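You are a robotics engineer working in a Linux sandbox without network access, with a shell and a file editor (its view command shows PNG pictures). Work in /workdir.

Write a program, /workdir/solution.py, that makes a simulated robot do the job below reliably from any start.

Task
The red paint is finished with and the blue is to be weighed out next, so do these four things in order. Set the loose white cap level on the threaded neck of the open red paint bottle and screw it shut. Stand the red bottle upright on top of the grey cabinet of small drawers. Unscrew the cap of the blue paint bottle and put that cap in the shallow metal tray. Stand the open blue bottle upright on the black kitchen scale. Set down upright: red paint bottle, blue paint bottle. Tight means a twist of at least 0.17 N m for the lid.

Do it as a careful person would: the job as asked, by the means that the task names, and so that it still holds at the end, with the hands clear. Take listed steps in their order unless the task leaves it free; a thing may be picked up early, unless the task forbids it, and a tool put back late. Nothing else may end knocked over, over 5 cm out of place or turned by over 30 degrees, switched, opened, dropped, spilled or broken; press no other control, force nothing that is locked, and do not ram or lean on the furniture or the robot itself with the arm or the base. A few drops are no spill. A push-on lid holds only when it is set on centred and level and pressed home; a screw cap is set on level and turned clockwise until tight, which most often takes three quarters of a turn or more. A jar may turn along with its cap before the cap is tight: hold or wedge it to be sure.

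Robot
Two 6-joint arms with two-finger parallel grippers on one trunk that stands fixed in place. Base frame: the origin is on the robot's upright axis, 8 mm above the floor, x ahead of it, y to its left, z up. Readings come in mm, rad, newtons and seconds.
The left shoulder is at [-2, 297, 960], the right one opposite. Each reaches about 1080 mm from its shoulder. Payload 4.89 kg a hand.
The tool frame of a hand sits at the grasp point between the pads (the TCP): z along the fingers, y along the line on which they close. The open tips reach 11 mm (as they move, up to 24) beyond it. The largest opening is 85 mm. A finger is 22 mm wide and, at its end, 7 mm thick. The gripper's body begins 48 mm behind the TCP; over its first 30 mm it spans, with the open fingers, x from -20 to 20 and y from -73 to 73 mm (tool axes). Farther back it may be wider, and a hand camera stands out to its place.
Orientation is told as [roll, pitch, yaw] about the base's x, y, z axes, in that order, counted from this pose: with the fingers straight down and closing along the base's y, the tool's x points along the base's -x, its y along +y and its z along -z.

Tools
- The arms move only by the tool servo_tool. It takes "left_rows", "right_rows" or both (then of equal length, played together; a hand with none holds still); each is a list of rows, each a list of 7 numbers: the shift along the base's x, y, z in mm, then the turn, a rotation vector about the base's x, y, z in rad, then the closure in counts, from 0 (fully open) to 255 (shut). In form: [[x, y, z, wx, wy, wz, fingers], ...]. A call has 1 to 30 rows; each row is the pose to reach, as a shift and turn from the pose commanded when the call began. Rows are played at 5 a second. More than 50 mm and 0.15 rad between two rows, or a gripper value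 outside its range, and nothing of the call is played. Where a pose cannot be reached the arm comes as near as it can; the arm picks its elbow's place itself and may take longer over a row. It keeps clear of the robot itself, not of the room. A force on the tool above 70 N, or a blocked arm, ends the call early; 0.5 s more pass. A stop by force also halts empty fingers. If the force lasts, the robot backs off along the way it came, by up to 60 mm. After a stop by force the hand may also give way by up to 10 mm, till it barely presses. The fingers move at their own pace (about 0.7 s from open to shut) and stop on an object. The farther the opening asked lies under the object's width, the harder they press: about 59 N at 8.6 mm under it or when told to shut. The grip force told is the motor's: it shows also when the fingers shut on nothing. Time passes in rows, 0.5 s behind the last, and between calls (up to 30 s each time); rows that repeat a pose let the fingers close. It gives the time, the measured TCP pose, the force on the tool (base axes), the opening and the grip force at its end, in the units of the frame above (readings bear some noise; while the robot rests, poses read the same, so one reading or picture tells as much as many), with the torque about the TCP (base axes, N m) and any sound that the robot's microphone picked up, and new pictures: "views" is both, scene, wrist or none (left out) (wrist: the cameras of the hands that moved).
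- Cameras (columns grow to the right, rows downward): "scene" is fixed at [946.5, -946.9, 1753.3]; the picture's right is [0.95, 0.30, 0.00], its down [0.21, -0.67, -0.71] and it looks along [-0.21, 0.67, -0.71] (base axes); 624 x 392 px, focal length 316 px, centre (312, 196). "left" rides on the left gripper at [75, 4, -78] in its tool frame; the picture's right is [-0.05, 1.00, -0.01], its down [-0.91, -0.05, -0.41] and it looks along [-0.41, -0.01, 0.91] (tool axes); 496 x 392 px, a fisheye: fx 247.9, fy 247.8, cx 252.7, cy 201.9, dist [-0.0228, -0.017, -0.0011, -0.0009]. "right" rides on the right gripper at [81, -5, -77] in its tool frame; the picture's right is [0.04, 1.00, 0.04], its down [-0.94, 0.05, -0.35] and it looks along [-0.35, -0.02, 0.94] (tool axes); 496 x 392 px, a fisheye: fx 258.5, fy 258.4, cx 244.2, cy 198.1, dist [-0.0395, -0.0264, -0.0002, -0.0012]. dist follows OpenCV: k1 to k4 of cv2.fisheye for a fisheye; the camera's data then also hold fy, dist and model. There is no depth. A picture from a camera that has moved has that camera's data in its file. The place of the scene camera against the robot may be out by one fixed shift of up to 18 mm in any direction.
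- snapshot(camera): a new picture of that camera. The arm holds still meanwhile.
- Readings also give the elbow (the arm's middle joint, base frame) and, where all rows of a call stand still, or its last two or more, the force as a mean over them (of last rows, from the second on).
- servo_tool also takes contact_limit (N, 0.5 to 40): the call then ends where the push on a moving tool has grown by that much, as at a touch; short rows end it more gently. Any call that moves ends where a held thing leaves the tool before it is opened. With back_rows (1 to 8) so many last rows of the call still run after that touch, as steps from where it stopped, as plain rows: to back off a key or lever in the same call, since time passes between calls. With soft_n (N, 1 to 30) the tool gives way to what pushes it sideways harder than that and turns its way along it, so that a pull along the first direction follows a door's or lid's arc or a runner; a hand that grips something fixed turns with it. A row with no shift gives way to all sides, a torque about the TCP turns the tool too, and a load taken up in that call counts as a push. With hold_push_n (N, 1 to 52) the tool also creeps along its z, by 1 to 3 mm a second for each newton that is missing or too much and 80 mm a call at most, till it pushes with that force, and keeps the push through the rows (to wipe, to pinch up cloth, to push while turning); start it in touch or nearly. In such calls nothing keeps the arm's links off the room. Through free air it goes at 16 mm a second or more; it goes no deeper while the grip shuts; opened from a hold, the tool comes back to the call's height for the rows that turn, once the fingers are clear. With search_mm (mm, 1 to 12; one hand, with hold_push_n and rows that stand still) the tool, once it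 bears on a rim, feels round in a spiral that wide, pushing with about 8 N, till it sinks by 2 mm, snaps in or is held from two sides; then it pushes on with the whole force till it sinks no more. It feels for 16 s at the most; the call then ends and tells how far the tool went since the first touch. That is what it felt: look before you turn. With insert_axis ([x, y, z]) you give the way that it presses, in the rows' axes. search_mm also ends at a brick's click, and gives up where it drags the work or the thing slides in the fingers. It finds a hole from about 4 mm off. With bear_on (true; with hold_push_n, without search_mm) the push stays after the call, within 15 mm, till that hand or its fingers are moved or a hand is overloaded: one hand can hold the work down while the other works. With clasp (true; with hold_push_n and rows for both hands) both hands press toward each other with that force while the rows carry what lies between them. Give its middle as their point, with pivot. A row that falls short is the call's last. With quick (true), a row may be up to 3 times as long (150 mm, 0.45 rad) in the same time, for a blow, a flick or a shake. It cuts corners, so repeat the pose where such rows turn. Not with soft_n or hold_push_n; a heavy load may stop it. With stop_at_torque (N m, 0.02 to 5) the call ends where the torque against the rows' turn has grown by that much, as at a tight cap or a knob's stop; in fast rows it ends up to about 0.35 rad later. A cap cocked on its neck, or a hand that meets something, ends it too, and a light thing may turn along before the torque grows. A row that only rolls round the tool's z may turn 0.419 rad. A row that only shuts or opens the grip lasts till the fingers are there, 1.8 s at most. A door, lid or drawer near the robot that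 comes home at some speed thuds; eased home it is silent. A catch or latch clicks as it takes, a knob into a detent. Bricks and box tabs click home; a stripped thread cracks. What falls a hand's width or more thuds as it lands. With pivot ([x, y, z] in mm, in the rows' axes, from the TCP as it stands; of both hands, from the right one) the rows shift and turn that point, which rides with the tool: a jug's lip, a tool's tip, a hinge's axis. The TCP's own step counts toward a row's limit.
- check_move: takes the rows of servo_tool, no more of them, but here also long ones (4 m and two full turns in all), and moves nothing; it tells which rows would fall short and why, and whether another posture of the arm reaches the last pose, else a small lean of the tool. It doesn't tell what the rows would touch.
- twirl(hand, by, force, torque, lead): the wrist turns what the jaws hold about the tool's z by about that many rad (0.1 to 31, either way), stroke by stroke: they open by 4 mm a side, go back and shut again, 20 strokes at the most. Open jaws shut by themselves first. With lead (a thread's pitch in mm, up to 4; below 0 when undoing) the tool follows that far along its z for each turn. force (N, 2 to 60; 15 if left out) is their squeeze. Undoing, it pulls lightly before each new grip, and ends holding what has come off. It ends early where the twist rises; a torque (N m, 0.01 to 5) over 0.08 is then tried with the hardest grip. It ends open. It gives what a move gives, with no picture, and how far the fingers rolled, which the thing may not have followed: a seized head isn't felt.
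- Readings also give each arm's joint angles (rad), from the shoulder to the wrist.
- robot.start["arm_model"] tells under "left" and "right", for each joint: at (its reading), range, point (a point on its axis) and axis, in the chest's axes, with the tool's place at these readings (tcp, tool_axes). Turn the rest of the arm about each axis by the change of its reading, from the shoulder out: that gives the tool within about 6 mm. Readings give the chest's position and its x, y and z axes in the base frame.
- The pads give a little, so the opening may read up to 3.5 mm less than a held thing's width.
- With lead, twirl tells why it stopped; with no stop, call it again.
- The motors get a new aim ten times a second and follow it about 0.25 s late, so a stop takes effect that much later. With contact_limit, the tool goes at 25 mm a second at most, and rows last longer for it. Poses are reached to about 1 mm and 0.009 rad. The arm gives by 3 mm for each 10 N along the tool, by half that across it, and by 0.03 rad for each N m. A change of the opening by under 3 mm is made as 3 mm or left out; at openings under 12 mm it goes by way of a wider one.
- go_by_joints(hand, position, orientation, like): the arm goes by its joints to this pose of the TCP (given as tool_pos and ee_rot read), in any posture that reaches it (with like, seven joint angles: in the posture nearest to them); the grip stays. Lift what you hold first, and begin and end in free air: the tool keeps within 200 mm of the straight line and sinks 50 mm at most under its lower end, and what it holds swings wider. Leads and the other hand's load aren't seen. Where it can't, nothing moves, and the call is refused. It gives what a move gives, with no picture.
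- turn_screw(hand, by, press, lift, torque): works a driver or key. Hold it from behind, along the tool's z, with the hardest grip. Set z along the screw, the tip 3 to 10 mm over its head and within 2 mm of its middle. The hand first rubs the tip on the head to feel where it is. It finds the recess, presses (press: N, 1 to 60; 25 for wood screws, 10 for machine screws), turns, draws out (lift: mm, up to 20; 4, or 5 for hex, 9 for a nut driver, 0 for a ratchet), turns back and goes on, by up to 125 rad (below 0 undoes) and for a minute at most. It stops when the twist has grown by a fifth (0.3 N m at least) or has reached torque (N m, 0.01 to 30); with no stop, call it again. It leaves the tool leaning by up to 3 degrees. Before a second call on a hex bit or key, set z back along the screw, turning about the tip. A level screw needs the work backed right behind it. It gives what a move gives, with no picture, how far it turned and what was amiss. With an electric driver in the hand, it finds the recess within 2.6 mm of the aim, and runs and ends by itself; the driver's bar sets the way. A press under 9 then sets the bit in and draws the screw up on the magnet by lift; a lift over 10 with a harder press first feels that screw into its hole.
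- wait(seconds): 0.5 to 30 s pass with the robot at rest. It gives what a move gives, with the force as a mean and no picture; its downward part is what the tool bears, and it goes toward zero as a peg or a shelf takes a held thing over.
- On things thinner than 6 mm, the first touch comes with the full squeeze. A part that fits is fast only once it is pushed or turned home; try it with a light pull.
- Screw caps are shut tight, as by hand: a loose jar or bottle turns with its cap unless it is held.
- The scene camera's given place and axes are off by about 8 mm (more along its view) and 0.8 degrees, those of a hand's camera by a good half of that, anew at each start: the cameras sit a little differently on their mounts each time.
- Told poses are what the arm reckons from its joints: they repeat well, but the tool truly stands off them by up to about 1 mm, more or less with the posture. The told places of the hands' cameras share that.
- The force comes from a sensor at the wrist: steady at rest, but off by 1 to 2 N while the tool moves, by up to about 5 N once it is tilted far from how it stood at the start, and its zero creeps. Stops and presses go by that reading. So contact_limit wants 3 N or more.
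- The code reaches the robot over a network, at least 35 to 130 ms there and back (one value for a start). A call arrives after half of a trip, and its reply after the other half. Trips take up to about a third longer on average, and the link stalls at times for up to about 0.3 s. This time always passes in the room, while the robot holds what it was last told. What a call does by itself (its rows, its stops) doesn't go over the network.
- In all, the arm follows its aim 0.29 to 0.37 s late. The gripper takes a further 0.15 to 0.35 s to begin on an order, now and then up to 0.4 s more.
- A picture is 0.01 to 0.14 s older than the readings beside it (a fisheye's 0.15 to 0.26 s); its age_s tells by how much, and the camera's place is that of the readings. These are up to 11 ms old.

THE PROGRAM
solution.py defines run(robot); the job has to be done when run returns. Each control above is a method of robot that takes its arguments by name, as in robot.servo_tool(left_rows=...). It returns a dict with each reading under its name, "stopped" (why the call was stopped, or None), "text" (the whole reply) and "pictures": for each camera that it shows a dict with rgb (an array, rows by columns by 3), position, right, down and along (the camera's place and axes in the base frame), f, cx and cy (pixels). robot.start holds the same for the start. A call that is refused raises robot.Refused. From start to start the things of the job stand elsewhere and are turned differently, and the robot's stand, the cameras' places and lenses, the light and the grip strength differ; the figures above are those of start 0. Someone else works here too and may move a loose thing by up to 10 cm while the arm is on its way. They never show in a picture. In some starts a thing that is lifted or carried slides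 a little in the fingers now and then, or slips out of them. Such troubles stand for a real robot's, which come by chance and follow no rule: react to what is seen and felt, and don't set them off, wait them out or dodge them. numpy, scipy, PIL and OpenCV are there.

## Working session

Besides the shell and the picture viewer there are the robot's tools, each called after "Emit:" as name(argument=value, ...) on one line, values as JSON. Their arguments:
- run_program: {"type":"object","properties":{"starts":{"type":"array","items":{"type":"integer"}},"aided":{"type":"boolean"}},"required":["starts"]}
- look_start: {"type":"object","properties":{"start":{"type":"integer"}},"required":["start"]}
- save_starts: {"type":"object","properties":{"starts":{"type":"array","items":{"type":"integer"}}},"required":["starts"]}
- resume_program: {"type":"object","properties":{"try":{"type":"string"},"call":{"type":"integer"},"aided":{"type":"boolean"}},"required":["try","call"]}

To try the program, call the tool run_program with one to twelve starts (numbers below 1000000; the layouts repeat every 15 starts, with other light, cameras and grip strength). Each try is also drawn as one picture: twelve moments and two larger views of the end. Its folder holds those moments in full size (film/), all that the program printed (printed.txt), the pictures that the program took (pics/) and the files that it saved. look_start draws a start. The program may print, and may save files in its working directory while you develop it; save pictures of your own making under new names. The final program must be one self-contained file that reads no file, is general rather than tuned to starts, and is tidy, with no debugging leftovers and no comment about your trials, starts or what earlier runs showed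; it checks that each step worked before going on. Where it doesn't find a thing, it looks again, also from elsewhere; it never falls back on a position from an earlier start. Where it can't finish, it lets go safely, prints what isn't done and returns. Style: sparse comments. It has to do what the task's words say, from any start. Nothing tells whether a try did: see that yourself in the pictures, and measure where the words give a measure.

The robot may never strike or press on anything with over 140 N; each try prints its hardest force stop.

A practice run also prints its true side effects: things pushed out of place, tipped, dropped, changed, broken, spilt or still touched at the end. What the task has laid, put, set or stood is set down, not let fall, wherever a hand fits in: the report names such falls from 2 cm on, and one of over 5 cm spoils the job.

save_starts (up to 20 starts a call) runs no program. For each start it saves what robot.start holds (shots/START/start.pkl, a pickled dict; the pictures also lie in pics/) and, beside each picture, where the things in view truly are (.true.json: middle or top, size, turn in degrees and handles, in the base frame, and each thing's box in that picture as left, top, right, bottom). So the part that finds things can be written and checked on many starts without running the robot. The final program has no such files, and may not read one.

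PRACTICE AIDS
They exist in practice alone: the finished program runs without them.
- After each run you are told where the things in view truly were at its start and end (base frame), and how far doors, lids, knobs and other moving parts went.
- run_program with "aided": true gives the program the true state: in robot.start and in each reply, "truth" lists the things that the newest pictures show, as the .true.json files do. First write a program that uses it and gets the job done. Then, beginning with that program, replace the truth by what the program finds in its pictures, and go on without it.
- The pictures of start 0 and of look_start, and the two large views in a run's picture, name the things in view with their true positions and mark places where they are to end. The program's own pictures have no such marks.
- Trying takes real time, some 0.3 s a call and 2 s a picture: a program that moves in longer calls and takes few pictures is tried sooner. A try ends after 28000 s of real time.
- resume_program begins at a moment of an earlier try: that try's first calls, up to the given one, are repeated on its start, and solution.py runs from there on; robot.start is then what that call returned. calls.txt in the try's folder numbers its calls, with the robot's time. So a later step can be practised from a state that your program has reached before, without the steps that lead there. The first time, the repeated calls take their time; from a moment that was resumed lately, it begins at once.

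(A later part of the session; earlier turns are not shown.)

Emit:
run_program(starts=[49,50,51,52,53,54,55,56,57,58], aided=true)

```text
start 49: the program ran to its end; ended at 446 s after 149 calls; force stops 0; side effects: none; picture: runs/027_start49/film.png
truly, at the start (base frame, mm): red paint bottle middle [651.0, -259.0, 846.0], turned 7.0 degrees; small parts cabinet top top [761.0, -9.0, 1097.0], turned -50.0 degrees; blue paint bottle middle [745.0, -294.0, 846.0], turned -69.0 degrees; scrap tray middle [1002.0, -655.0, 808.0], turned 39.0 degrees; kitchen scale pan top [844.0, -416.0, 815.0], turned 36.0 degrees; top left small parts cabinet drawer middle [665.0, 100.0, 1045.0], slid to 0.0 (shut 0.0, open 125.0); top second small parts cabinet drawer middle [726.0, 26.0, 1045.0], slid to 0.0 (shut 0.0, open 125.0); second left small parts cabinet drawer middle [665.0, 100.0, 972.0], slid to -0.0 (shut 0.0, open 125.0)
truly, at the end (base frame, mm): red paint bottle middle [757.0, -17.0, 1146.0], turned 37.0 degrees; small parts cabinet top top [761.0, -9.0, 1097.0], turned -50.0 degrees; blue paint bottle middle [845.0, -418.0, 864.0], turned -85.0 degrees; scrap tray middle [1000.0, -658.0, 808.0], turned 39.0 degrees; kitchen scale pan top [844.0, -416.0, 815.0], turned 36.0 degrees; kitchen scale middle [854.0, -431.0, 806.0], turned 36.0 degrees; top right small parts cabinet drawer middle [850.0, -124.0, 1045.0], slid to 0.0 (shut 0.0, open 125.0); kitchen scale tare button middle [949.0, -468.0, 816.0], slid to -0.0 (shut 0.0, open 2.0); second right small parts cabinet drawer middle [850.0, -124.0, 972.0], slid to 0.0 (shut 0.0, open 125.0); lid middle [1016.0, -266.0, 891.0], turned -72.0 degrees; lid middle [1058.0,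 -319.0, 891.0], turned -2.0 degrees; lid middle [1105.0, -368.0, 891.0], turned -53.0 degrees; lid middle [1005.0, -635.0, 809.0], turned -89.0 degrees; foam offcut middle [968.0, -670.0, 807.0], turned 36.0 degrees; top third small parts cabinet drawer middle [788.0, -49.0, 1045.0], slid to 0.0 (shut 0.0, open 125.0); third right small parts cabinet drawer middle [850.0, -124.0, 899.0], slid to 0.0 (shut 0.0, open 125.0)
truly, parts that move: top left small parts cabinet drawer slides from 0 (shut) to 125 (open) mm: 0 at the start, 0 to 0 on the way, 0 at the end; top second small parts cabinet drawer slides from 0 (shut) to 125 (open) mm: 0 at the start, 0 to 0 on the way, 0 at the end; second left small parts cabinet drawer slides from 0 (shut) to 125 (open) mm: -0 at the start, -0 to -0 on the way, -0 at the end; third left small parts cabinet drawer slides from 0 (shut) to 125 (open) mm: 0 at the start, 0 to 0 on the way, 0 at the end; top third small parts cabinet drawer slides from 0 (shut) to 125 (open) mm: 0 at the start, 0 to 0 on the way, 0 at the end; second second small parts cabinet drawer slides from 0 (shut) to 125 (open) mm: 0 at the start, 0 to 0 on the way, 0 at the end; second third small parts cabinet drawer slides from 0 (shut) to 125 (open) mm: 0 at the start, 0 to 0 on the way, 0 at the end; top right small parts cabinet drawer slides from 0 (shut) to 125 (open) mm: 0 at the start, 0 to 0 on the way, 0 at the end
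Done.

start 50: the program ran to its end; ended at 513 s after 167 calls; force stops 0; side effects: none; picture: runs/027_start50/film.png
truly, at the start (base frame, mm): red paint bottle middle [527.0, -699.0, 855.0], turned 46.0 degrees; small parts cabinet top top [641.0, -420.0, 1106.0], turned -88.0 degrees; blue paint bottle middle [406.0, -598.0, 855.0], turned 92.0 degrees; scrap tray middle [469.0, -1117.0, 817.0], turned 73.0 degrees; kitchen scale pan top [421.0, -901.0, 824.0], turned 19.0 degrees; top left small parts cabinet drawer middle [631.0, -275.0, 1053.0], slid to 0.0 (shut 0.0, open 125.0)
truly, at the end (base frame, mm): red paint bottle middle [634.0, -424.0, 1155.0], turned 74.0 degrees; small parts cabinet top top [641.0, -420.0, 1106.0], turned -88.0 degrees; blue paint bottle middle [421.0, -899.0, 873.0], turned 62.0 degrees; scrap tray middle [469.0, -1117.0, 817.0], turned 73.0 degrees; kitchen scale pan top [421.0, -901.0, 824.0], turned 19.0 degrees; top right small parts cabinet drawer middle [641.0, -565.0, 1053.0], slid to 0.0 (shut 0.0, open 125.0); kitchen scale middle [427.0, -918.0, 815.0], turned 19.0 degrees; lid middle [697.0, -871.0, 899.0], turned -56.0 degrees; lid middle [680.0, -937.0, 899.0], turned -120.0 degrees; second right small parts cabinet drawer middle [641.0, -565.0, 980.0], slid to 0.0 (shut 0.0, open 125.0); kitchen scale tare button middle [507.0, -981.0, 825.0], slid to -0.0 (shut 0.0, open 2.0); violet paint bottle middle [697.0, -871.0, 855.0], turned -56.0 degrees; lid middle [690.0, -1018.0, 899.0], turned -72.0 degrees; sand paint bottle middle [680.0, -937.0, 855.0], turned -120.0 degrees; third right small parts cabinet drawer middle [641.0, -565.0, 907.0], slid to 0.0 (shut 0.0, open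 125.0); top third small parts cabinet drawer middle [638.0, -468.0, 1053.0], slid to 0.0 (shut 0.0, open 125.0)
truly, parts that move: top left small parts cabinet drawer slides from 0 (shut) to 125 (open) mm: 0 at the start, 0 to 0 on the way, 0 at the end; top second small parts cabinet drawer slides from 0 (shut) to 125 (open) mm: 0 at the start, 0 to 0 on the way, 0 at the end; top third small parts cabinet drawer slides from 0 (shut) to 125 (open) mm: 0 at the start, 0 to 0 on the way, 0 at the end; second second small parts cabinet drawer slides from 0 (shut) to 125 (open) mm: 0 at the start, 0 to 0 on the way, 0 at the end; second third small parts cabinet drawer slides from 0 (shut) to 125 (open) mm: 0 at the start, 0 to 0 on the way, 0 at the end; top right small parts cabinet drawer slides from 0 (shut) to 125 (open) mm: 0 at the start, 0 to 0 on the way, 0 at the end; second left small parts cabinet drawer slides from 0 (shut) to 125 (open) mm: -0 at the start, -0 to -0 on the way, -0 at the end; second right small parts cabinet drawer slides from 0 (shut) to 125 (open) mm: 0 at the start, 0 to 0 on the way, 0 at the end
Done.

start 51: the program ran to its end; ended at 460 s after 148 calls; force stops 0; side effects: none; picture: runs/027_start51/film.png
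truly, at the start (base frame, mm): red paint bottle middle [679.0, -131.0, 842.0], turned -111.0 degrees; small parts cabinet top top [712.0, 145.0, 1093.0], turned -44.0 degrees; blue paint bottle middle [597.0, -113.0, 842.0], turned -140.0 degrees; scrap tray middle [1061.0, -503.0, 804.0], turned -140.0 degrees; kitchen scale pan top [867.0, -297.0, 811.0], turned 38.0 degrees; top left small parts cabinet drawer middle [603.0, 242.0, 1041.0], slid to 0.0 (shut 0.0, open 125.0); top second small parts cabinet drawer middle [673.0, 175.0, 1041.0], slid to 0.0 (shut 0.0, open 125.0); model brick middle [667.0, 169.0, 1028.0], turned 169.0 degrees
truly, at the end (base frame, mm): red paint bottle middle [707.0, 136.0, 1142.0], turned -81.0 degrees; small parts cabinet top top [712.0, 145.0, 1093.0], turned -44.0 degrees; blue paint bottle middle [867.0, -296.0, 860.0], turned -154.0 degrees; scrap tray middle [1058.0, -505.0, 804.0], turned -140.0 degrees; kitchen scale pan top [867.0, -297.0, 811.0], turned 38.0 degrees; top left small parts cabinet drawer middle [603.0, 242.0, 1041.0], slid to 0.0 (shut 0.0, open 125.0); second left small parts cabinet drawer middle [603.0, 242.0, 968.0], slid to -0.0 (shut 0.0, open 125.0); kitchen scale middle [878.0, -311.0, 802.0], turned 38.0 degrees; kitchen scale tare button middle [974.0, -344.0, 812.0], slid to -0.0 (shut 0.0, open 2.0); third left small parts cabinet drawer middle [603.0, 242.0, 895.0], slid to 0.0 (shut 0.0, open 125.0); top second small parts cabinet drawer middle [673.0, 175.0, 1041.0], slid to 0.0 (shut 0.0, open 125.0); top right small parts cabinet drawer middle [813.0, 41.0, 1041.0], slid to 0.0 (shut 0.0, open 125.0); lid middle [1048.0, -126.0, 887.0], turned -2.0 degrees; lid middle [1096.0,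 -181.0, 887.0], turned -85.0 degrees; second second small parts cabinet drawer middle [673.0, 175.0, 968.0], slid to 0.0 (shut 0.0, open 125.0); second right small parts cabinet drawer middle [813.0, 41.0, 968.0], slid to 0.0 (shut 0.0, open 125.0)
truly, parts that move: top left small parts cabinet drawer slides from 0 (shut) to 125 (open) mm: 0 at the start, 0 to 0 on the way, 0 at the end; top second small parts cabinet drawer slides from 0 (shut) to 125 (open) mm: 0 at the start, 0 to 0 on the way, 0 at the end; second left small parts cabinet drawer slides from 0 (shut) to 125 (open) mm: -0 at the start, -0 to -0 on the way, -0 at the end; second second small parts cabinet drawer slides from 0 (shut) to 125 (open) mm: 0 at the start, 0 to 0 on the way, 0 at the end; top third small parts cabinet drawer slides from 0 (shut) to 125 (open) mm: 0 at the start, 0 to 0 on the way, 0 at the end; third left small parts cabinet drawer slides from 0 (shut) to 125 (open) mm: 0 at the start, 0 to 0 on the way, 0 at the end; bottom left small parts cabinet drawer slides from 0 (shut) to 125 (open) mm: 0 at the start, 0 to 0 on the way, 0 at the end; second third small parts cabinet drawer slides from 0 (shut) to 125 (open) mm: 0 at the start, 0 to 0 on the way, 0 at the end
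Done.

start 52: the program crashed; ended at 73 s after 29 calls; force stops 4, the hardest at 129 N; side effects: none; picture: runs/027_start52/film.png
truly, at the start (base frame, mm): red paint bottle middle [468.0, -276.0, 853.0], turned -176.0 degrees; small parts cabinet top top [668.0, -400.0, 1104.0], turned -88.0 degrees; blue paint bottle middle [501.0, -359.0, 853.0], turned 138.0 degrees; scrap tray middle [482.0, -1073.0, 815.0], turned -131.0 degrees; kitchen scale pan top [489.0, -717.0, 822.0], turned 9.0 degrees; model brick middle [617.0, -363.0, 1038.0], turned 100.0 degrees; top second small parts cabinet drawer middle [661.0, -352.0, 1051.0], slid to 0.0 (shut 0.0, open 125.0); top third small parts cabinet drawer middle [664.0, -449.0, 1051.0], slid to 0.0 (shut 0.0, open 125.0); top left small parts cabinet drawer middle [658.0, -255.0, 1051.0], slid to 0.0 (shut 0.0, open 125.0); top right small parts cabinet drawer middle [667.0, -546.0, 1051.0], slid to 0.0 (shut 0.0, open 125.0); model brick middle [624.0, -479.0, 965.0], turned 45.0 degrees; lid middle [501.0, -359.0, 897.0], turned 138.0 degrees; second second small parts cabinet drawer middle [661.0, -352.0, 978.0], slid to 0.0 (shut 0.0, open 125.0); second third small parts cabinet drawer middle [664.0, -449.0, 978.0], slid to 0.0 (shut 0.0, open 125.0); second left small parts cabinet drawer middle [658.0, -255.0, 978.0], slid to -0.0 (shut 0.0, open 125.0); second right small parts cabinet drawer middle [667.0, -546.0, 978.0], slid to 0.0 (shut 0.0, open 125.0)
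truly, at the end (base frame, mm): red paint bottle middle [468.0, -276.0, 853.0], turned -176.0 degrees; small parts cabinet top top [668.0, -400.0, 1104.0], turned -88.0 degrees; blue paint bottle middle [501.0, -359.0, 853.0], turned 138.0 degrees; scrap tray middle [482.0, -1073.0, 815.0], turned -131.0 degrees; kitchen scale pan top [489.0, -717.0, 822.0], turned 9.0 degrees; top second small parts cabinet drawer middle [661.0, -352.0, 1051.0], slid to 0.0 (shut 0.0, open 125.0); top left small parts cabinet drawer middle [658.0, -255.0, 1051.0], slid to 0.0 (shut 0.0, open 125.0); model brick middle [617.0, -363.0, 1038.0], turned 100.0 degrees; second second small parts cabinet drawer middle [661.0, -352.0, 978.0], slid to 0.0 (shut 0.0, open 125.0); top third small parts cabinet drawer middle [664.0, -449.0, 1051.0], slid to 0.0 (shut 0.0, open 125.0); second left small parts cabinet drawer middle [658.0, -255.0, 978.0], slid to -0.0 (shut 0.0, open 125.0); second third small parts cabinet drawer middle [664.0, -449.0, 978.0], slid to 0.0 (shut 0.0, open 125.0); third second small parts cabinet drawer middle [661.0, -352.0, 905.0], slid to 0.0 (shut 0.0, open 125.0); third left small parts cabinet drawer middle [658.0, -255.0, 905.0], slid to 0.0 (shut 0.0, open 125.0); top right small parts cabinet drawer middle [667.0, -546.0, 1051.0], slid to 0.0 (shut 0.0, open 125.0); model brick middle [624.0, -479.0, 965.0], turned 45.0 degrees
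truly, parts that move: top second small parts cabinet drawer slides from 0 (shut) to 125 (open) mm: 0 at the start, 0 to 0 on the way, 0 at the end; top third small parts cabinet drawer slides from 0 (shut) to 125 (open) mm: 0 at the start, 0 to 0 on the way, 0 at the end; top left small parts cabinet drawer slides from 0 (shut) to 125 (open) mm: 0 at the start, 0 to 0 on the way, 0 at the end; top right small parts cabinet drawer slides from 0 (shut) to 125 (open) mm: 0 at the start, 0 to 0 on the way, 0 at the end; second second small parts cabinet drawer slides from 0 (shut) to 125 (open) mm: 0 at the start, 0 to 0 on the way, 0 at the end; second third small parts cabinet drawer slides from 0 (shut) to 125 (open) mm: 0 at the start, 0 to 0 on the way, 0 at the end; second left small parts cabinet drawer slides from 0 (shut) to 125 (open) mm: -0 at the start, -0 to -0 on the way, -0 at the end; second right small parts cabinet drawer slides from 0 (shut) to 125 (open) mm: 0 at the start, 0 to 0 on the way, 0 at the end
survey: the cabinet is not where it seemed to be
survey: the right hand was stopped: stopped in row 5 (right hand): the force on the tool passed its limit at 86 N (the readings are from after the stop); the commanded pose is now the measured one
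recovering: the right hand was stopped: stopped in row 5 (right hand): the force on the tool passed its limit at 129 N (the readings are from after the stop); the commanded pose is now the measured one
recovering: the right hand was stopped: stopped in row 5 (right hand): the force on the tool passed its limit at 82 N (the readings are from after the stop); the commanded pose is now the measured one
recovering: the right hand was stopped: stopped in row 4 (right hand): the force on the tool passed its limit at 123 N (the readings are from after the stop); the commanded pose is now the measured one
Traceback (most recent call last):
  File "solution.py", line 1669, in run
    if not job.attempt(step):
           ~~~~~~~~~~~^^^^^^
  File "solution.py", line 1648, in attempt
    step()
    ~~~~^^
  File "solution.py", line 1559, in survey
    self.bench.find_furniture()
    ~~~~~~~~~~~~~~~~~~~~~~~~~^^
  File "solution.py", line 1023, in find_furniture
    place, score = find_cabinet(views, places)
                   ~~~~~~~~~~~~^^^^^^^^^^^^^^^
  File "solution.py", line 598, in find_cabinet
    guesses = [climb(rough, place, (8, 8, 0, 0.04), 2)[0] for place in peaks(places, scored(rough, places), 15, 40)]
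                                                                                     ~~~~~~^^^^^^^^^^^^^^^
  File "solution.py", line 553, in scored
    return np.concatenate([score(part) for part in np.array_split(places, len(places) // 2000 + 1)])
                           ~~~~~^^^^^^
  File "solution.py", line 591, in score
    return total / len(views)
           ~~~~~~^~~~~~~~~~~~
ZeroDivisionError: division by zero

start 53: the program ran to its end; ended at 459 s after 148 calls; force stops 0; side effects: none; picture: runs/027_start53/film.png
truly, at the start (base frame, mm): red paint bottle middle [580.0, -272.0, 842.0], turned -49.0 degrees; small parts cabinet top top [718.0, 25.0, 1093.0], turned -51.0 degrees; blue paint bottle middle [652.0, -138.0, 842.0], turned -11.0 degrees; scrap tray middle [1006.0, -557.0, 804.0], turned 12.0 degrees; kitchen scale pan top [770.0, -393.0, 811.0], turned 54.0 degrees; top left small parts cabinet drawer middle [623.0, 135.0, 1041.0], slid to 0.0 (shut 0.0, open 125.0); model brick middle [655.0, 24.0, 1028.0], turned 137.0 degrees; top second small parts cabinet drawer middle [684.0, 60.0, 1041.0], slid to 0.0 (shut 0.0, open 125.0); model brick middle [692.0, 43.0, 1028.0], turned 155.0 degrees; second left small parts cabinet drawer middle [623.0, 135.0, 968.0], slid to -0.0 (shut 0.0, open 125.0)
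truly, at the end (base frame, mm): red paint bottle middle [710.0, 20.0, 1142.0], turned -24.0 degrees; small parts cabinet top top [718.0, 25.0, 1093.0], turned -51.0 degrees; blue paint bottle middle [769.0, -395.0, 860.0], turned -41.0 degrees; scrap tray middle [1003.0, -555.0, 804.0], turned 11.0 degrees; kitchen scale pan top [770.0, -393.0, 811.0], turned 54.0 degrees; kitchen scale middle [785.0, -403.0, 802.0], turned 54.0 degrees; kitchen scale tare button middle [887.0, -409.0, 812.0], slid to -0.0 (shut 0.0, open 2.0); top left small parts cabinet drawer middle [623.0, 135.0, 1041.0], slid to 0.0 (shut 0.0, open 125.0); lid middle [961.0, -249.0, 887.0], turned 6.0 degrees; top right small parts cabinet drawer middle [806.0, -91.0, 1041.0], slid to 0.0 (shut 0.0, open 125.0); lid middle [1055.0, -364.0, 887.0], turned -102.0 degrees; foam offcut middle [969.0, -551.0, 803.0], turned 8.0 degrees; lid middle [1024.0, -292.0, 887.0], turned -1.0 degrees; second left small parts cabinet drawer middle [623.0, 135.0, 968.0], slid to -0.0 (shut 0.0, open 125.0); second right small parts cabinet drawer middle [806.0, -91.0, 968.0], slid to 0.0 (shut 0.0, open 125.0); lid middle [1017.0, -541.0, 805.0], turned -118.0 degrees
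truly, parts that move: top left small parts cabinet drawer slides from 0 (shut) to 125 (open) mm: 0 at the start, 0 to 0 on the way, 0 at the end; top second small parts cabinet drawer slides from 0 (shut) to 125 (open) mm: 0 at the start, 0 to 0 on the way, 0 at the end; second left small parts cabinet drawer slides from 0 (shut) to 125 (open) mm: -0 at the start, -0 to -0 on the way, -0 at the end; second second small parts cabinet drawer slides from 0 (shut) to 125 (open) mm: 0 at the start, 0 to 0 on the way, 0 at the end; third left small parts cabinet drawer slides from 0 (shut) to 125 (open) mm: 0 at the start, 0 to 0 on the way, 0 at the end; bottom left small parts cabinet drawer slides from 0 (shut) to 125 (open) mm: 0 at the start, 0 to 0 on the way, 0 at the end; third second small parts cabinet drawer slides from 0 (shut) to 125 (open) mm: 0 at the start, 0 to 0 on the way, 0 at the end; top third small parts cabinet drawer slides from 0 (shut) to 125 (open) mm: 0 at the start, 0 to 0 on the way, 0 at the end
Done.

start 54: the program ran to its end; ended at 495 s after 159 calls; force stops 0; side effects: none; picture: runs/027_start54/film.png
truly, at the start (base frame, mm): red paint bottle middle [832.0, -234.0, 855.0], turned -127.0 degrees; small parts cabinet top top [796.0, 48.0, 1106.0], turned -48.0 degrees; blue paint bottle middle [668.0, -102.0, 855.0], turned -57.0 degrees; scrap tray middle [1133.0, -535.0, 817.0], turned -58.0 degrees; kitchen scale pan top [911.0, -401.0, 824.0], turned 53.0 degrees; top left small parts cabinet drawer middle [695.0, 153.0, 1054.0], slid to 0.0 (shut 0.0, open 125.0); model brick middle [733.0, 44.0, 1041.0], turned 140.0 degrees; second left small parts cabinet drawer middle [695.0, 153.0, 981.0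], slid to -0.0 (shut 0.0, open 125.0)
truly, at the end (base frame, mm): red paint bottle middle [790.0, 41.0, 1155.0], turned -87.0 degrees; small parts cabinet top top [796.0, 48.0, 1106.0], turned -48.0 degrees; blue paint bottle middle [910.0, -401.0, 873.0], turned -57.0 degrees; scrap tray middle [1132.0, -532.0, 817.0], turned -58.0 degrees; kitchen scale pan top [911.0, -401.0, 824.0], turned 53.0 degrees; kitchen scale middle [925.0, -412.0, 815.0], turned 53.0 degrees; top right small parts cabinet drawer middle [889.0, -64.0, 1054.0], slid to 0.0 (shut 0.0, open 125.0); kitchen scale tare button middle [1027.0, -419.0, 825.0], slid to -0.0 (shut 0.0, open 2.0); lid middle [1077.0, -239.0, 900.0], turned -79.0 degrees; second right small parts cabinet drawer middle [889.0, -64.0, 981.0], slid to 0.0 (shut 0.0, open 125.0); lid middle [1122.0, -285.0, 900.0], turned -67.0 degrees; top left small parts cabinet drawer middle [695.0, 153.0, 1054.0], slid to 0.0 (shut 0.0, open 125.0); violet paint bottle middle [1077.0, -239.0, 855.0], turned -79.0 degrees; top third small parts cabinet drawer middle [825.0, 9.0, 1054.0], slid to 0.0 (shut 0.0, open 125.0); third right small parts cabinet drawer middle [889.0, -64.0, 908.0], slid to 0.0 (shut 0.0, open 125.0)
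truly, parts that move: top left small parts cabinet drawer slides from 0 (shut) to 125 (open) mm: 0 at the start, 0 to 0 on the way, 0 at the end; second left small parts cabinet drawer slides from 0 (shut) to 125 (open) mm: -0 at the start, -0 to -0 on the way, -0 at the end; top second small parts cabinet drawer slides from 0 (shut) to 125 (open) mm: 0 at the start, 0 to 0 on the way, 0 at the end; top third small parts cabinet drawer slides from 0 (shut) to 125 (open) mm: 0 at the start, 0 to 0 on the way, 0 at the end; second second small parts cabinet drawer slides from 0 (shut) to 125 (open) mm: 0 at the start, 0 to 0 on the way, 0 at the end; second third small parts cabinet drawer slides from 0 (shut) to 125 (open) mm: 0 at the start, 0 to 0 on the way, 0 at the end; top right small parts cabinet drawer slides from 0 (shut) to 125 (open) mm: 0 at the start, 0 to 0 on the way, 0 at the end; third second small parts cabinet drawer slides from 0 (shut) to 125 (open) mm: 0 at the start, 0 to 0 on the way, 0 at the end
Done.

start 55: the program ran to its end; ended at 474 s after 148 calls; force stops 0; side effects: none; picture: runs/027_start55/film.png
truly, at the start (base frame, mm): red paint bottle middle [482.0, -224.0, 845.0], turned -78.0 degrees; small parts cabinet top top [656.0, -392.0, 1096.0], turned -86.0 degrees; blue paint bottle middle [445.0, -395.0, 845.0], turned -94.0 degrees; scrap tray middle [598.0, -964.0, 807.0], turned -161.0 degrees; kitchen scale pan top [494.0, -683.0, 814.0], turned 3.0 degrees; model brick middle [603.0, -357.0, 1030.0], turned 102.0 degrees; top second small parts cabinet drawer middle [647.0, -344.0, 1043.0], slid to 0.0 (shut 0.0, open 125.0); top third small parts cabinet drawer middle [654.0, -441.0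, 1043.0], slid to 0.0 (shut 0.0, open 125.0); top left small parts cabinet drawer middle [639.0, -247.0, 1043.0], slid to 0.0 (shut 0.0, open 125.0); top right small parts cabinet drawer middle [662.0, -537.0, 1043.0], slid to 0.0 (shut 0.0, open 125.0); model brick middle [611.0, -454.0, 957.0], turned 81.0 degrees; lid middle [445.0, -395.0, 889.0], turned -94.0 degrees; second left small parts cabinet drawer middle [639.0, -247.0, 970.0], slid to -0.0 (shut 0.0, open 125.0); second second small parts cabinet drawer middle [647.0, -344.0, 970.0], slid to 0.0 (shut 0.0, open 125.0); second third small parts cabinet drawer middle [654.0, -441.0, 970.0], slid to 0.0 (shut 0.0, open 125.0)
truly, at the end (base frame, mm): red paint bottle middle [646.0, -394.0, 1145.0], turned -93.0 degrees; small parts cabinet top top [656.0, -392.0, 1096.0], turned -86.0 degrees; blue paint bottle middle [495.0, -683.0, 863.0], turned -123.0 degrees; scrap tray middle [598.0, -964.0, 807.0], turned -161.0 degrees; kitchen scale pan top [494.0, -683.0, 814.0], turned 3.0 degrees; top right small parts cabinet drawer middle [662.0, -537.0, 1043.0], slid to 0.0 (shut 0.0, open 125.0); second right small parts cabinet drawer middle [662.0, -537.0, 970.0], slid to 0.0 (shut 0.0, open 125.0); lid middle [703.0, -731.0, 889.0], turned -73.0 degrees; kitchen scale tare button middle [555.0, -784.0, 815.0], slid to -0.0 (shut 0.0, open 2.0); lid middle [717.0, -807.0, 889.0], turned -79.0 degrees; lid middle [703.0, -664.0, 889.0], turned -5.0 degrees; kitchen scale middle [495.0, -701.0, 805.0], turned 3.0 degrees; top third small parts cabinet drawer middle [654.0, -441.0, 1043.0], slid to 0.0 (shut 0.0, open 125.0); third right small parts cabinet drawer middle [662.0, -537.0, 897.0], slid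 to 0.0 (shut 0.0, open 125.0); sand paint bottle middle [703.0, -731.0, 845.0], turned -73.0 degrees; model brick middle [611.0, -454.0, 957.0], turned 81.0 degrees
truly, parts that move: top second small parts cabinet drawer slides from 0 (shut) to 125 (open) mm: 0 at the start, 0 to 0 on the way, 0 at the end; top third small parts cabinet drawer slides from 0 (shut) to 125 (open) mm: 0 at the start, 0 to 0 on the way, 0 at the end; top left small parts cabinet drawer slides from 0 (shut) to 125 (open) mm: 0 at the start, 0 to 0 on the way, 0 at the end; top right small parts cabinet drawer slides from 0 (shut) to 125 (open) mm: 0 at the start, 0 to 0 on the way, 0 at the end; second left small parts cabinet drawer slides from 0 (shut) to 125 (open) mm: -0 at the start, -0 to -0 on the way, -0 at the end; second second small parts cabinet drawer slides from 0 (shut) to 125 (open) mm: 0 at the start, 0 to 0 on the way, 0 at the end; second third small parts cabinet drawer slides from 0 (shut) to 125 (open) mm: 0 at the start, 0 to 0 on the way, 0 at the end; third second small parts cabinet drawer slides from 0 (shut) to 125 (open) mm: 0 at the start, 0 to 0 on the way, 0 at the end
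Done.

start 56: the program ran to its end; ended at 463 s after 151 calls; force stops 0; side effects: none; picture: runs/027_start56/film.png
truly, at the start (base frame, mm): red paint bottle middle [724.0, -126.0, 848.0], turned -21.0 degrees; small parts cabinet top top [737.0, 109.0, 1099.0], turned -49.0 degrees; blue paint bottle middle [734.0, -201.0, 848.0], turned -150.0 degrees; scrap tray middle [1074.0, -409.0, 810.0], turned 34.0 degrees; kitchen scale pan top [844.0, -346.0, 817.0], turned 29.0 degrees; top left small parts cabinet drawer middle [638.0, 215.0, 1047.0], slid to 0.0 (shut 0.0, open 125.0); model brick middle [691.0, 97.0, 1033.0], turned 144.0 degrees; top second small parts cabinet drawer middle [702.0, 142.0, 1047.0], slid to 0.0 (shut 0.0, open 125.0); second left small parts cabinet drawer middle [638.0, 215.0, 974.0], slid to -0.0 (shut 0.0, open 125.0); model brick middle [725.0, 133.0, 1033.0], turned -152.0 degrees
truly, at the end (base frame, mm): small parts cabinet top top [737.0, 109.0, 1099.0], turned -49.0 degrees; blue paint bottle middle [844.0, -346.0, 866.0], turned -165.0 degrees; scrap tray middle [1070.0, -412.0, 810.0], turned 33.0 degrees; kitchen scale pan top [844.0, -346.0, 817.0], turned 29.0 degrees; top left small parts cabinet drawer middle [638.0, 215.0, 1047.0], slid to 0.0 (shut 0.0, open 125.0); kitchen scale middle [853.0, -362.0, 808.0], turned 29.0 degrees; kitchen scale tare button middle [943.0, -410.0, 818.0], slid to -0.0 (shut 0.0, open 2.0); second left small parts cabinet drawer middle [638.0, 215.0, 974.0], slid to -0.0 (shut 0.0, open 125.0); third left small parts cabinet drawer middle [638.0, 215.0, 901.0], slid to 0.0 (shut 0.0, open 125.0); lid middle [1035.0, -184.0, 892.0], turned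 -48.0 degrees; foam offcut middle [1037.0, -421.0, 808.0], turned 30.0 degrees; lid middle [1092.0, -253.0, 892.0], turned -27.0 degrees; top right small parts cabinet drawer middle [829.0, -4.0, 1047.0], slid to 0.0 (shut 0.0, open 125.0); lid middle [1074.0, -390.0, 811.0], turned -176.0 degrees; top second small parts cabinet drawer middle [702.0, 142.0, 1047.0], slid to 0.0 (shut 0.0, open 125.0); foam offcut middle [1077.0, -425.0, 808.0], turned 80.0 degrees
truly, parts that move: top left small parts cabinet drawer slides from 0 (shut) to 125 (open) mm: 0 at the start, 0 to 0 on the way, 0 at the end; top second small parts cabinet drawer slides from 0 (shut) to 125 (open) mm: 0 at the start, 0 to 0 on the way, 0 at the end; second left small parts cabinet drawer slides from 0 (shut) to 125 (open) mm: -0 at the start, -0 to -0 on the way, -0 at the end; second second small parts cabinet drawer slides from 0 (shut) to 125 (open) mm: 0 at the start, 0 to 0 on the way, 0 at the end; third left small parts cabinet drawer slides from 0 (shut) to 125 (open) mm: 0 at the start, 0 to 0 on the way, 0 at the end; top third small parts cabinet drawer slides from 0 (shut) to 125 (open) mm: 0 at the start, 0 to 0 on the way, 0 at the end; second third small parts cabinet drawer slides from 0 (shut) to 125 (open) mm: 0 at the start, 0 to 0 on the way, 0 at the end; top right small parts cabinet drawer slides from 0 (shut) to 125 (open) mm: 0 at the start, 0 to 0 on the way, 0 at the end
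Done.

start 57: the program ran to its end; ended at 495 s after 158 calls; force stops 0; side effects: none; picture: runs/027_start57/film.png
truly, at the start (base frame, mm): red paint bottle middle [750.0, -211.0, 854.0], turned -36.0 degrees; small parts cabinet top top [750.0, 74.0, 1105.0], turned -48.0 degrees; blue paint bottle middle [710.0, -59.0, 854.0], turned 178.0 degrees; scrap tray middle [1047.0, -431.0, 816.0], turned -146.0 degrees; kitchen scale pan top [845.0, -357.0, 823.0], turned 51.0 degrees; top left small parts cabinet drawer middle [648.0, 178.0, 1053.0], slid to 0.0 (shut 0.0, open 125.0); model brick middle [687.0, 69.0, 1039.0], turned 140.0 degrees
truly, at the end (base frame, mm): red paint bottle middle [743.0, 67.0, 1154.0], turned -20.0 degrees; small parts cabinet top top [750.0, 74.0, 1105.0], turned -48.0 degrees; blue paint bottle middle [843.0, -355.0, 872.0], turned 162.0 degrees; scrap tray middle [1047.0, -430.0, 816.0], turned -146.0 degrees; kitchen scale pan top [845.0, -357.0, 823.0], turned 51.0 degrees; kitchen scale middle [859.0, -368.0, 814.0], turned 51.0 degrees; top left small parts cabinet drawer middle [648.0, 178.0, 1053.0], slid to 0.0 (shut 0.0, open 125.0); kitchen scale tare button middle [960.0, -379.0, 824.0], slid to -0.0 (shut 0.0, open 2.0); top right small parts cabinet drawer middle [844.0, -37.0, 1053.0], slid to 0.0 (shut 0.0, open 125.0); second left small parts cabinet drawer middle [648.0, 178.0, 980.0], slid to -0.0 (shut 0.0, open 125.0); lid middle [1026.0, -190.0, 898.0], turned -67.0 degrees; foam offcut middle [1024.0, -457.0, 814.0], turned -49.0 degrees; second right small parts cabinet drawer middle [844.0, -37.0, 980.0], slid to 0.0 (shut 0.0, open 125.0); lid middle [1039.0, -439.0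, 817.0], turned 102.0 degrees; foam offcut middle [1040.0, -416.0, 814.0], turned -97.0 degrees; lid middle [1083.0, -240.0, 898.0], turned -34.0 degrees
truly, parts that move: top left small parts cabinet drawer slides from 0 (shut) to 125 (open) mm: 0 at the start, 0 to 0 on the way, 0 at the end; second left small parts cabinet drawer slides from 0 (shut) to 125 (open) mm: -0 at the start, -0 to -0 on the way, -0 at the end; top second small parts cabinet drawer slides from 0 (shut) to 125 (open) mm: 0 at the start, 0 to 0 on the way, 0 at the end; second second small parts cabinet drawer slides from 0 (shut) to 125 (open) mm: 0 at the start, 0 to 0 on the way, 0 at the end; third left small parts cabinet drawer slides from 0 (shut) to 125 (open) mm: 0 at the start, 0 to 0 on the way, 0 at the end; top third small parts cabinet drawer slides from 0 (shut) to 125 (open) mm: 0 at the start, 0 to 0 on the way, 0 at the end; second third small parts cabinet drawer slides from 0 (shut) to 125 (open) mm: 0 at the start, 0 to 0 on the way, 0 at the end; top right small parts cabinet drawer slides from 0 (shut) to 125 (open) mm: 0 at the start, 0 to 0 on the way, 0 at the end
Done.

start 58: the program ran to its end; ended at 523 s after 163 calls; force stops 0; side effects: none; picture: runs/027_start58/film.png
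truly, at the start (base frame, mm): red paint bottle middle [530.0, -540.0, 856.0], turned 115.0 degrees; small parts cabinet top top [649.0, -458.0, 1107.0], turned -90.0 degrees; blue paint bottle middle [464.0, -374.0, 856.0], turned -51.0 degrees; scrap tray middle [508.0, -1086.0, 818.0], turned -96.0 degrees; kitchen scale pan top [429.0, -733.0, 825.0], turned -14.0 degrees; model brick middle [599.0, -419.0, 1042.0], turned 98.0 degrees; model brick middle [629.0, -384.0, 1042.0], turned 119.0 degrees; top second small parts cabinet drawer middle [644.0, -409.0, 1055.0], slid to 0.0 (shut 0.0, open 125.0); top third small parts cabinet drawer middle [644.0, -506.0, 1055.0], slid to 0.0 (shut 0.0, open 125.0); top left small parts cabinet drawer middle [643.0, -312.0, 1055.0], slid to 0.0 (shut 0.0, open 125.0); lid middle [464.0, -374.0, 900.0], turned -51.0 degrees; top right small parts cabinet drawer middle [645.0, -603.0, 1055.0], slid to 0.0 (shut 0.0, open 125.0); model brick middle [600.0, -516.0, 969.0], turned 77.0 degrees; second second small parts cabinet drawer middle [644.0, -409.0, 982.0], slid to 0.0 (shut 0.0, open 125.0); second third small parts cabinet drawer middle [644.0, -506.0, 982.0], slid to 0.0 (shut 0.0, open 125.0); model brick middle [636.0, -506.0, 969.0], turned 102.0 degrees
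truly, at the end (base frame, mm): red paint bottle middle [641.0, -459.0, 1156.0], turned 84.0 degrees; small parts cabinet top top [649.0, -458.0, 1107.0], turned -90.0 degrees; blue paint bottle middle [428.0, -734.0, 874.0], turned -97.0 degrees; scrap tray middle [508.0, -1087.0, 818.0], turned -96.0 degrees; kitchen scale pan top [429.0, -733.0, 825.0], turned -14.0 degrees; top right small parts cabinet drawer middle [645.0, -603.0, 1055.0], slid to 0.0 (shut 0.0, open 125.0); kitchen scale tare button middle [457.0, -847.0, 826.0], slid to -0.0 (shut 0.0, open 2.0); kitchen scale middle [424.0, -750.0, 816.0], turned -14.0 degrees; second right small parts cabinet drawer middle [645.0, -603.0, 982.0], slid to 0.0 (shut 0.0, open 125.0); lid middle [678.0, -807.0, 900.0], turned -33.0 degrees; lid middle [670.0, -726.0, 900.0], turned -33.0 degrees; lid middle [692.0, -872.0, 900.0], turned -91.0 degrees; top third small parts cabinet drawer middle [644.0, -506.0, 1055.0], slid to 0.0 (shut 0.0, open 125.0); model brick middle [600.0, -516.0, 969.0], turned 77.0 degrees; third right small parts cabinet drawer middle [645.0, -603.0, 909.0], slid to 0.0 (shut 0.0, open 125.0); sand paint bottle middle [678.0, -807.0, 856.0], turned -33.0 degrees
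truly, parts that move: top second small parts cabinet drawer slides from 0 (shut) to 125 (open) mm: 0 at the start, 0 to 0 on the way, 0 at the end; top third small parts cabinet drawer slides from 0 (shut) to 125 (open) mm: 0 at the start, 0 to 0 on the way, 0 at the end; top left small parts cabinet drawer slides from 0 (shut) to 125 (open) mm: 0 at the start, 0 to 0 on the way, 0 at the end; top right small parts cabinet drawer slides from 0 (shut) to 125 (open) mm: 0 at the start, 0 to 0 on the way, 0 at the end; second second small parts cabinet drawer slides from 0 (shut) to 125 (open) mm: 0 at the start, 0 to 0 on the way, 0 at the end; second third small parts cabinet drawer slides from 0 (shut) to 125 (open) mm: 0 at the start, 0 to 0 on the way, 0 at the end; second left small parts cabinet drawer slides from 0 (shut) to 125 (open) mm: -0 at the start, -0 to -0 on the way, -0 at the end; second right small parts cabinet drawer slides from 0 (shut) to 125 (open) mm: 0 at the start, 0 to 0 on the way, 0 at the end
Done.
```

```bash
cd /workdir; ./lg 027_start52 0 40 200 | grep -v "TEXT"; cat src/40_find.py | sed -n 1,95p
```

```text
1 t10 survey>ready_holder>travel l 14  [ 330  250 1300] w 70.4 gf 0 
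    truth red paint bottle [ 468. -276.  853.] tilt 0 
    truth blue paint bottle [ 501. -359.  853.] tilt 0 
    truth scrap tray [  482. -1073.   815.] tilt 0 
2 t14 survey>ready_holder>flip_to l 0  [ 330   60 1200] w 70.4 gf 0 
3 t18 survey>let_go>travel l 19  [ 390  440 1150] w 70.4 gf 0 
4 t21 survey>explore>overview>look_at>travel r 9  [ 460 -367 1135] w 85.2 gf 0 
5 t22 survey>explore>overview>look_at>shoot r 1  [ 460 -367 1135] w 85.2 gf 0 
6 t25 survey>explore>overview>look_at>travel r 14  [ 558 -711 1162] w 85.2 gf 0 
    truth kitchen scale [ 492. -734.  813.] tilt 0 
7 t26 survey>explore>overview>look_at>shoot r 1  [ 558 -711 1162] w 85.2 gf 0 
8 t29 survey>explore>overview>look_at>travel r 12  [ 576 -991 1161] w 85.2 gf 0 
9 t30 survey>explore>overview>look_at>shoot r 1  [ 577 -990 1162] w 85.2 gf 0 
PRINT survey: the cabinet is not where it seemed to be
10 t34 recover>grip r 1  [ 577 -990 1162] w 85.2 gf 0 
11 t35 recover>let_go>travel l 1  [ 390  440 1150] w 70.4 gf 0 
12 t40 recover>overview>look_at>travel r 23  [ 460 -367 1134] w 85.2 gf 0 
13 t41 recover>overview>look_at>shoot r 1  [ 460 -367 1134] w 85.2 gf 0 
14 t44 recover>overview>look_at>travel r 14  [ 558 -710 1162] w 85.2 gf 0 
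15 t45 recover>overview>look_at>shoot r 1  [ 558 -710 1162] w 85.2 gf 0 
16 t48 recover>overview>look_at>travel r 12  [ 576 -991 1162] w 85.2 gf 0 
17 t49 recover>overview>look_at>shoot r 1  [ 577 -991 1162] w 85.2 gf 0 
    spot scale True [ 492.5 -738.3  788.8] 0
    spot tray True [  482.3 -1076.6   788.8] 0
    spot bottles False  red:[ 469 -275]h-13o0.97 bottle 8:[ 759 -860]h9c0.94 bottle 9:[ 741 -710]h-101c0.91 bottle 10:[ 753 -788]h25c0.90 blue:[ 500 -358]h-135c0.88 bottle 12:[  765 -1004]h104c0.81
18 t57 survey>let_go>travel l 1  [ 390  440 1150] w 70.4 gf 0 
19 t62 survey>explore>overview>look_at>travel r 19  [ 737 -455 1136] w 85.2 gf 0 
20 t64 survey>explore>overview>look_at>travel r 19  [ 743 -396 1134] w 85.6 gf 1 STOP stopped in row 5 (right hand): the force on the tool passed its limit at 86 N (the readings are from after the sto
PRINT survey: the right hand was stopped: stopped in row 5 (right hand): the force on the tool passed its limit at 86 N (the readings are from after the stop); the commanded pose is now the measured o
21 t64 recover>grip r 1  [ 742 -396 1134] w 85.2 gf 0 
22 t65 recover>let_go>travel l 1  [ 389  440 1150] w 70.4 gf 0 
23 t67 recover>overview>look_at>travel r 19  [ 742 -352 1131] w 85.9 gf 1 STOP stopped in row 5 (right hand): the force on the tool passed its limit at 129 N (the readings are from after the stop); th
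PRINT recovering: the right hand was stopped: stopped in row 5 (right hand): the force on the tool passed its limit at 129 N (the readings are from after the stop); the commanded pose is now the measu
24 t68 recover>grip r 1  [ 742 -357 1132] w 85.9 gf 2 
    SHORT [ 742.2 -351.6 1131.4] [-0.15, 0.21, 0.0, 1.54, 2.19, 1.44, -0.15] [ 0.1 -0.5  0. ]
25 t69 recover>let_go>travel l 1  [ 389  440 1150] w 70.4 gf 0 
26 t70 recover>overview>look_at>travel r 18  [ 742 -339 1130] w 85.6 gf 0 STOP stopped in row 5 (right hand): the force on the tool passed its limit at 82 N (the readings are from after the stop); the
PRINT recovering: the right hand was stopped: stopped in row 5 (right hand): the force on the tool passed its limit at 82 N (the readings are from after the stop); the commanded pose is now the measur
27 t71 recover>grip r 1  [ 742 -339 1130] w 85.9 gf 1 
28 t72 recover>let_go>travel l 1  [ 389  440 1150] w 70.4 gf 0 
29 t73 recover>overview>look_at>travel r 17  [ 741 -309 1128] w 84.3 gf 0 STOP stopped in row 4 (right hand): the force on the tool passed its limit at 123 N (the readings are from after the stop); th
PRINT recovering: the right hand was stopped: stopped in row 4 (right hand): the force on the tool passed its limit at 123 N (the readings are from after the stop); the commanded pose is now the measu
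COUNTER, COUNTER_HEIGHT = (498, 210), 800
CABINET, CABINET_HEIGHT = (197, 80), 300
SCALE, SCALE_HEIGHT = (85, 110), 18
DISPLAY, DISPLAY_AT, PAN_AT = (31, 13), (0, -85, 0), (0, 18, SCALE_HEIGHT)
TRAY, TRAY_HEIGHT = (58, 41), 22


def placed(points, places):
    """A model's points, stood at each [x, y, z, yaw]."""
    turns = Rotation.from_rotvec(places[:, 3:4] * UP).inv().as_matrix()
    return (places[:, None, :3] + points.reshape(-1, 3) @ turns).reshape(len(places), *points.shape)


def dashed(lines, step):
    dashes = []
    for a, b in np.array(lines, float):
        count = int(np.ceil(norm(b - a) / step))
        dashes += [(p, p + (b - a) / norm(b - a)) for p in a + (np.arange(count)[:, None] + 0.5) / count * (b - a)]
    return np.array(dashes)


def seen_mean(values):
    """The mean over the views that see something; 0 where none does."""
    values = np.array(values)
    return np.nansum(values, 0) / np.maximum(np.isfinite(values).sum(0), 1)


def evenly(matches):
    """A mean over lines and their dashes that is high only if every line shows."""
    return np.sqrt(np.maximum(matches.mean(-1), 0)).mean(-1) ** 2


def scored(score, places):
    return np.concatenate([score(part) for part in np.array_split(places, len(places) // 2000 + 1)])


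def climb(score, place, steps, rounds=4):
    """The best place near this one and its score, by ever finer lattices."""
    offsets = grid(*[np.arange(-2, 3) * step if step else [0] for step in steps])
    for _ in range(rounds):
        scores = score(place + offsets)
        place, offsets = place + offsets[scores.argmax()], offsets / 2
    return place, scores.max()


def peaks(places, scores, count, apart):
    best = []
    while len(places) and len(best) < count:
        best.append(places[scores.argmax()])
        rest = norm(places[:, :2] - best[-1][:2]) >= apart
        places, scores = places[rest], scores[rest]
    return best


def cabinet_score(views, step, blur):
    (w, d), h = CABINET, CABINET_HEIGHT
    lines = [[(u, -d, 0), (u, -d, h)] for u in np.linspace(-w, w, 5)]
    lines += [[(-w, -d, z), (w, -d, z)] for z in np.linspace(0, h, 5)] + [[(-w, d, h), (w, d, h)]]
    for u in (-w, w):
        lines += [[(u, -d, z), (u, d, z)] for z in (0, h)] + [[(u, d, 0), (u, d, h)]]
    model = dashed(lines, step)
    faces = np.array([(0, -1, 0), (0, 0, 1), (-1, 0, 0), (1, 0, 0)])
    levels = np.array([d, h, w, w])
    on_face = np.abs(model[:, 0] @ faces.T - levels) < 0.1

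    def score(places):
        dashes, total = placed(model, places), 0
        normals = placed(faces, places) - places[:, None, :3]
        for view in views:
            facing = np.einsum("cfi,ci->cf", normals, view.position - places[:, :3]) > levels + 40
            total += (np.nan_to_num(view.edge_match(dashes, blur)) * (facing @ on_face.T)).mean(-1)
        return total / len(views)
    return score


def find_cabinet(views, places):
    """The best of these places for the cabinet, refined, and its score."""
    rough, fine = cabinet_score(views, 100, 3), cabinet_score(views, 25, 1.2)
    guesses = [climb(rough, place, (8, 8, 0, 0.04), 2)[0] for place in peaks(places, scored(rough, places), 15, 40)]
    return max((climb(fine, place, (5, 5, 5, 0.015), 3) for place in guesses), key=lambda fit: fit[1])


def outline_score(views, lines, blur):
    model = np.array([dashed([line], norm(np.subtract(*line)) / 7.5) for line in lines])

    def score(places):
        dashes = placed(model, places)
        return evenly(seen_mean([view.edge_match(dashes, blur) for view in views]))
    return score


def find_counter(views, cabinet):
    """The middle of the counter's top; the cabinet stands at its back."""
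    w, d = COUNTER
    lines = [[(u, -d, 0), (u, 0, 0)] for u in (-w, w)]
```

View /workdir/runs/027_start52/film.png

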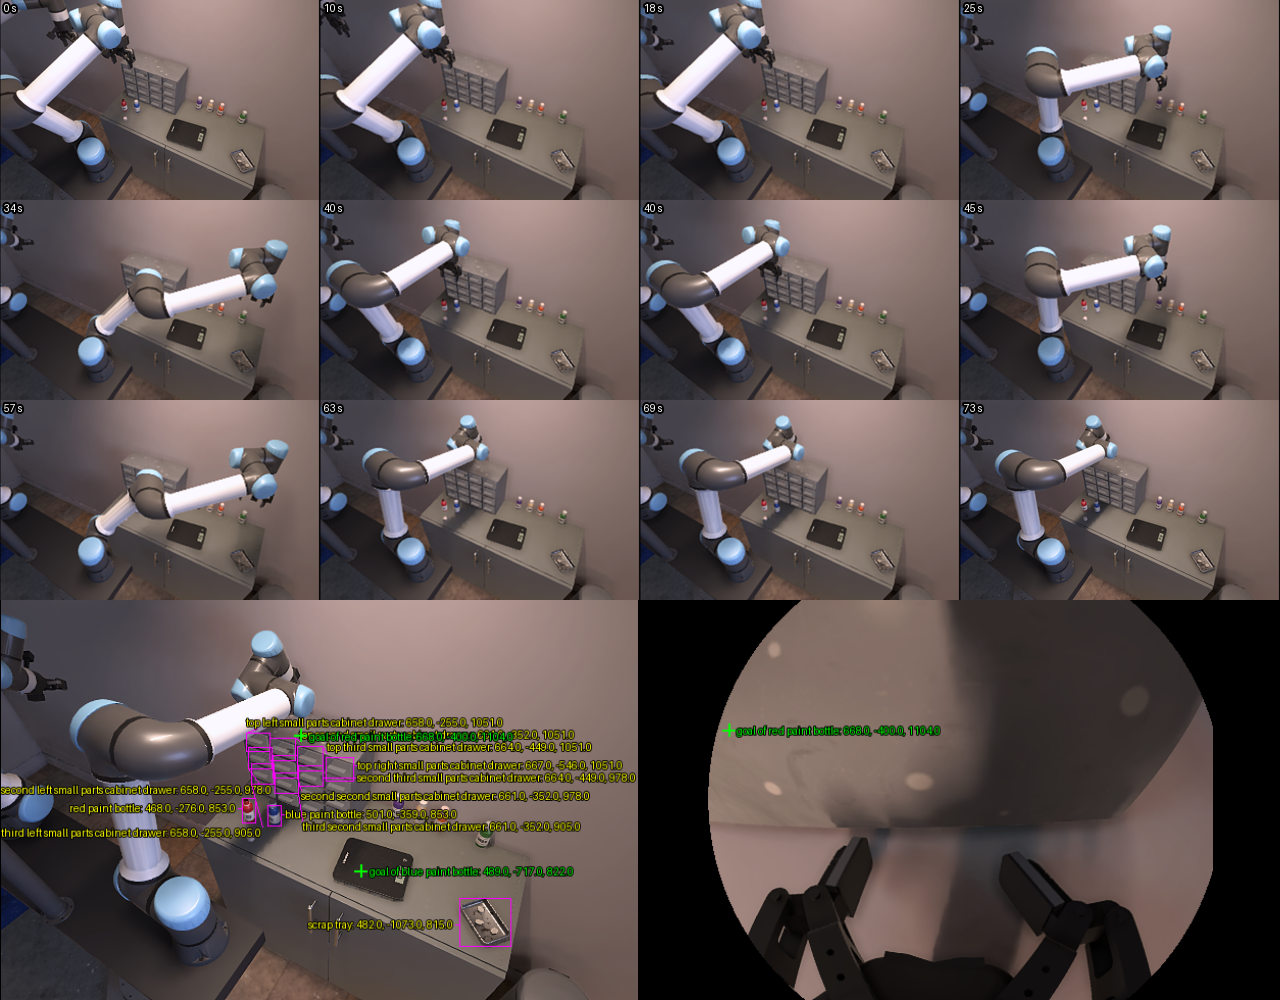

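Emit:
save_starts(starts=[20,21,22,23,24,25,26,27,28,29,30,31,32,33,34,35,36,37,38,39])

```text
shots/20: start.pkl, pics/000_scene.true.json, pics/000_right.true.json, pics/000_left.true.json
shots/21: start.pkl, pics/000_scene.true.json, pics/000_right.true.json, pics/000_left.true.json
shots/22: start.pkl, pics/000_scene.true.json, pics/000_right.true.json, pics/000_left.true.json
shots/23: start.pkl, pics/000_scene.true.json, pics/000_right.true.json, pics/000_left.true.json
shots/24: start.pkl, pics/000_scene.true.json, pics/000_right.true.json, pics/000_left.true.json
shots/25: start.pkl, pics/000_scene.true.json, pics/000_right.true.json, pics/000_left.true.json
shots/26: start.pkl, pics/000_scene.true.json, pics/000_right.true.json, pics/000_left.true.json
shots/27: start.pkl, pics/000_scene.true.json, pics/000_right.true.json, pics/000_left.true.json
shots/28: start.pkl, pics/000_scene.true.json, pics/000_right.true.json, pics/000_left.true.json
shots/29: start.pkl, pics/000_scene.true.json, pics/000_right.true.json, pics/000_left.true.json
shots/30: start.pkl, pics/000_scene.true.json, pics/000_right.true.json, pics/000_left.true.json
shots/31: start.pkl, pics/000_scene.true.json, pics/000_right.true.json, pics/000_left.true.json
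shots/32: start.pkl, pics/000_scene.true.json, pics/000_right.true.json, pics/000_left.true.json
shots/33: start.pkl, pics/000_scene.true.json, pics/000_right.true.json, pics/000_left.true.json
shots/34: start.pkl, pics/000_scene.true.json, pics/000_right.true.json, pics/000_left.true.json
shots/35: start.pkl, pics/000_scene.true.json, pics/000_right.true.json, pics/000_left.true.json
shots/36: start.pkl, pics/000_scene.true.json, pics/000_right.true.json, pics/000_left.true.json
shots/37: start.pkl, pics/000_scene.true.json, pics/000_right.true.json, pics/000_left.true.json
shots/38: start.pkl, pics/000_scene.true.json, pics/000_right.true.json, pics/000_left.true.json
shots/39: start.pkl, pics/000_scene.true.json, pics/000_right.true.json, pics/000_left.true.json
```

Emit:
save_starts(starts=[40,41,42,43,44,45,46,47,48,49,50,51,52,53,54,55,56,57,58,59])

```text
shots/40: start.pkl, pics/000_scene.true.json, pics/000_right.true.json, pics/000_left.true.json
shots/41: start.pkl, pics/000_scene.true.json, pics/000_right.true.json, pics/000_left.true.json
shots/42: start.pkl, pics/000_scene.true.json, pics/000_right.true.json, pics/000_left.true.json
shots/43: start.pkl, pics/000_scene.true.json, pics/000_right.true.json, pics/000_left.true.json
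shots/44: start.pkl, pics/000_scene.true.json, pics/000_right.true.json, pics/000_left.true.json
shots/45: start.pkl, pics/000_scene.true.json, pics/000_right.true.json, pics/000_left.true.json
shots/46: start.pkl, pics/000_scene.true.json, pics/000_right.true.json, pics/000_left.true.json
shots/47: start.pkl, pics/000_scene.true.json, pics/000_right.true.json, pics/000_left.true.json
shots/48: start.pkl, pics/000_scene.true.json, pics/000_right.true.json, pics/000_left.true.json
shots/49: start.pkl, pics/000_scene.true.json, pics/000_right.true.json, pics/000_left.true.json
shots/50: start.pkl, pics/000_scene.true.json, pics/000_right.true.json, pics/000_left.true.json
shots/51: start.pkl, pics/000_scene.true.json, pics/000_right.true.json, pics/000_left.true.json
shots/52: start.pkl, pics/000_scene.true.json, pics/000_right.true.json, pics/000_left.true.json
shots/53: start.pkl, pics/000_scene.true.json, pics/000_right.true.json, pics/000_left.true.json
shots/54: start.pkl, pics/000_scene.true.json, pics/000_right.true.json, pics/000_left.true.json
shots/55: start.pkl, pics/000_scene.true.json, pics/000_right.true.json, pics/000_left.true.json
shots/56: start.pkl, pics/000_scene.true.json, pics/000_right.true.json, pics/000_left.true.json
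shots/57: start.pkl, pics/000_scene.true.json, pics/000_right.true.json, pics/000_left.true.json
shots/58: start.pkl, pics/000_scene.true.json, pics/000_right.true.json, pics/000_left.true.json
shots/59: start.pkl, pics/000_scene.true.json, pics/000_right.true.json, pics/000_left.true.json
```

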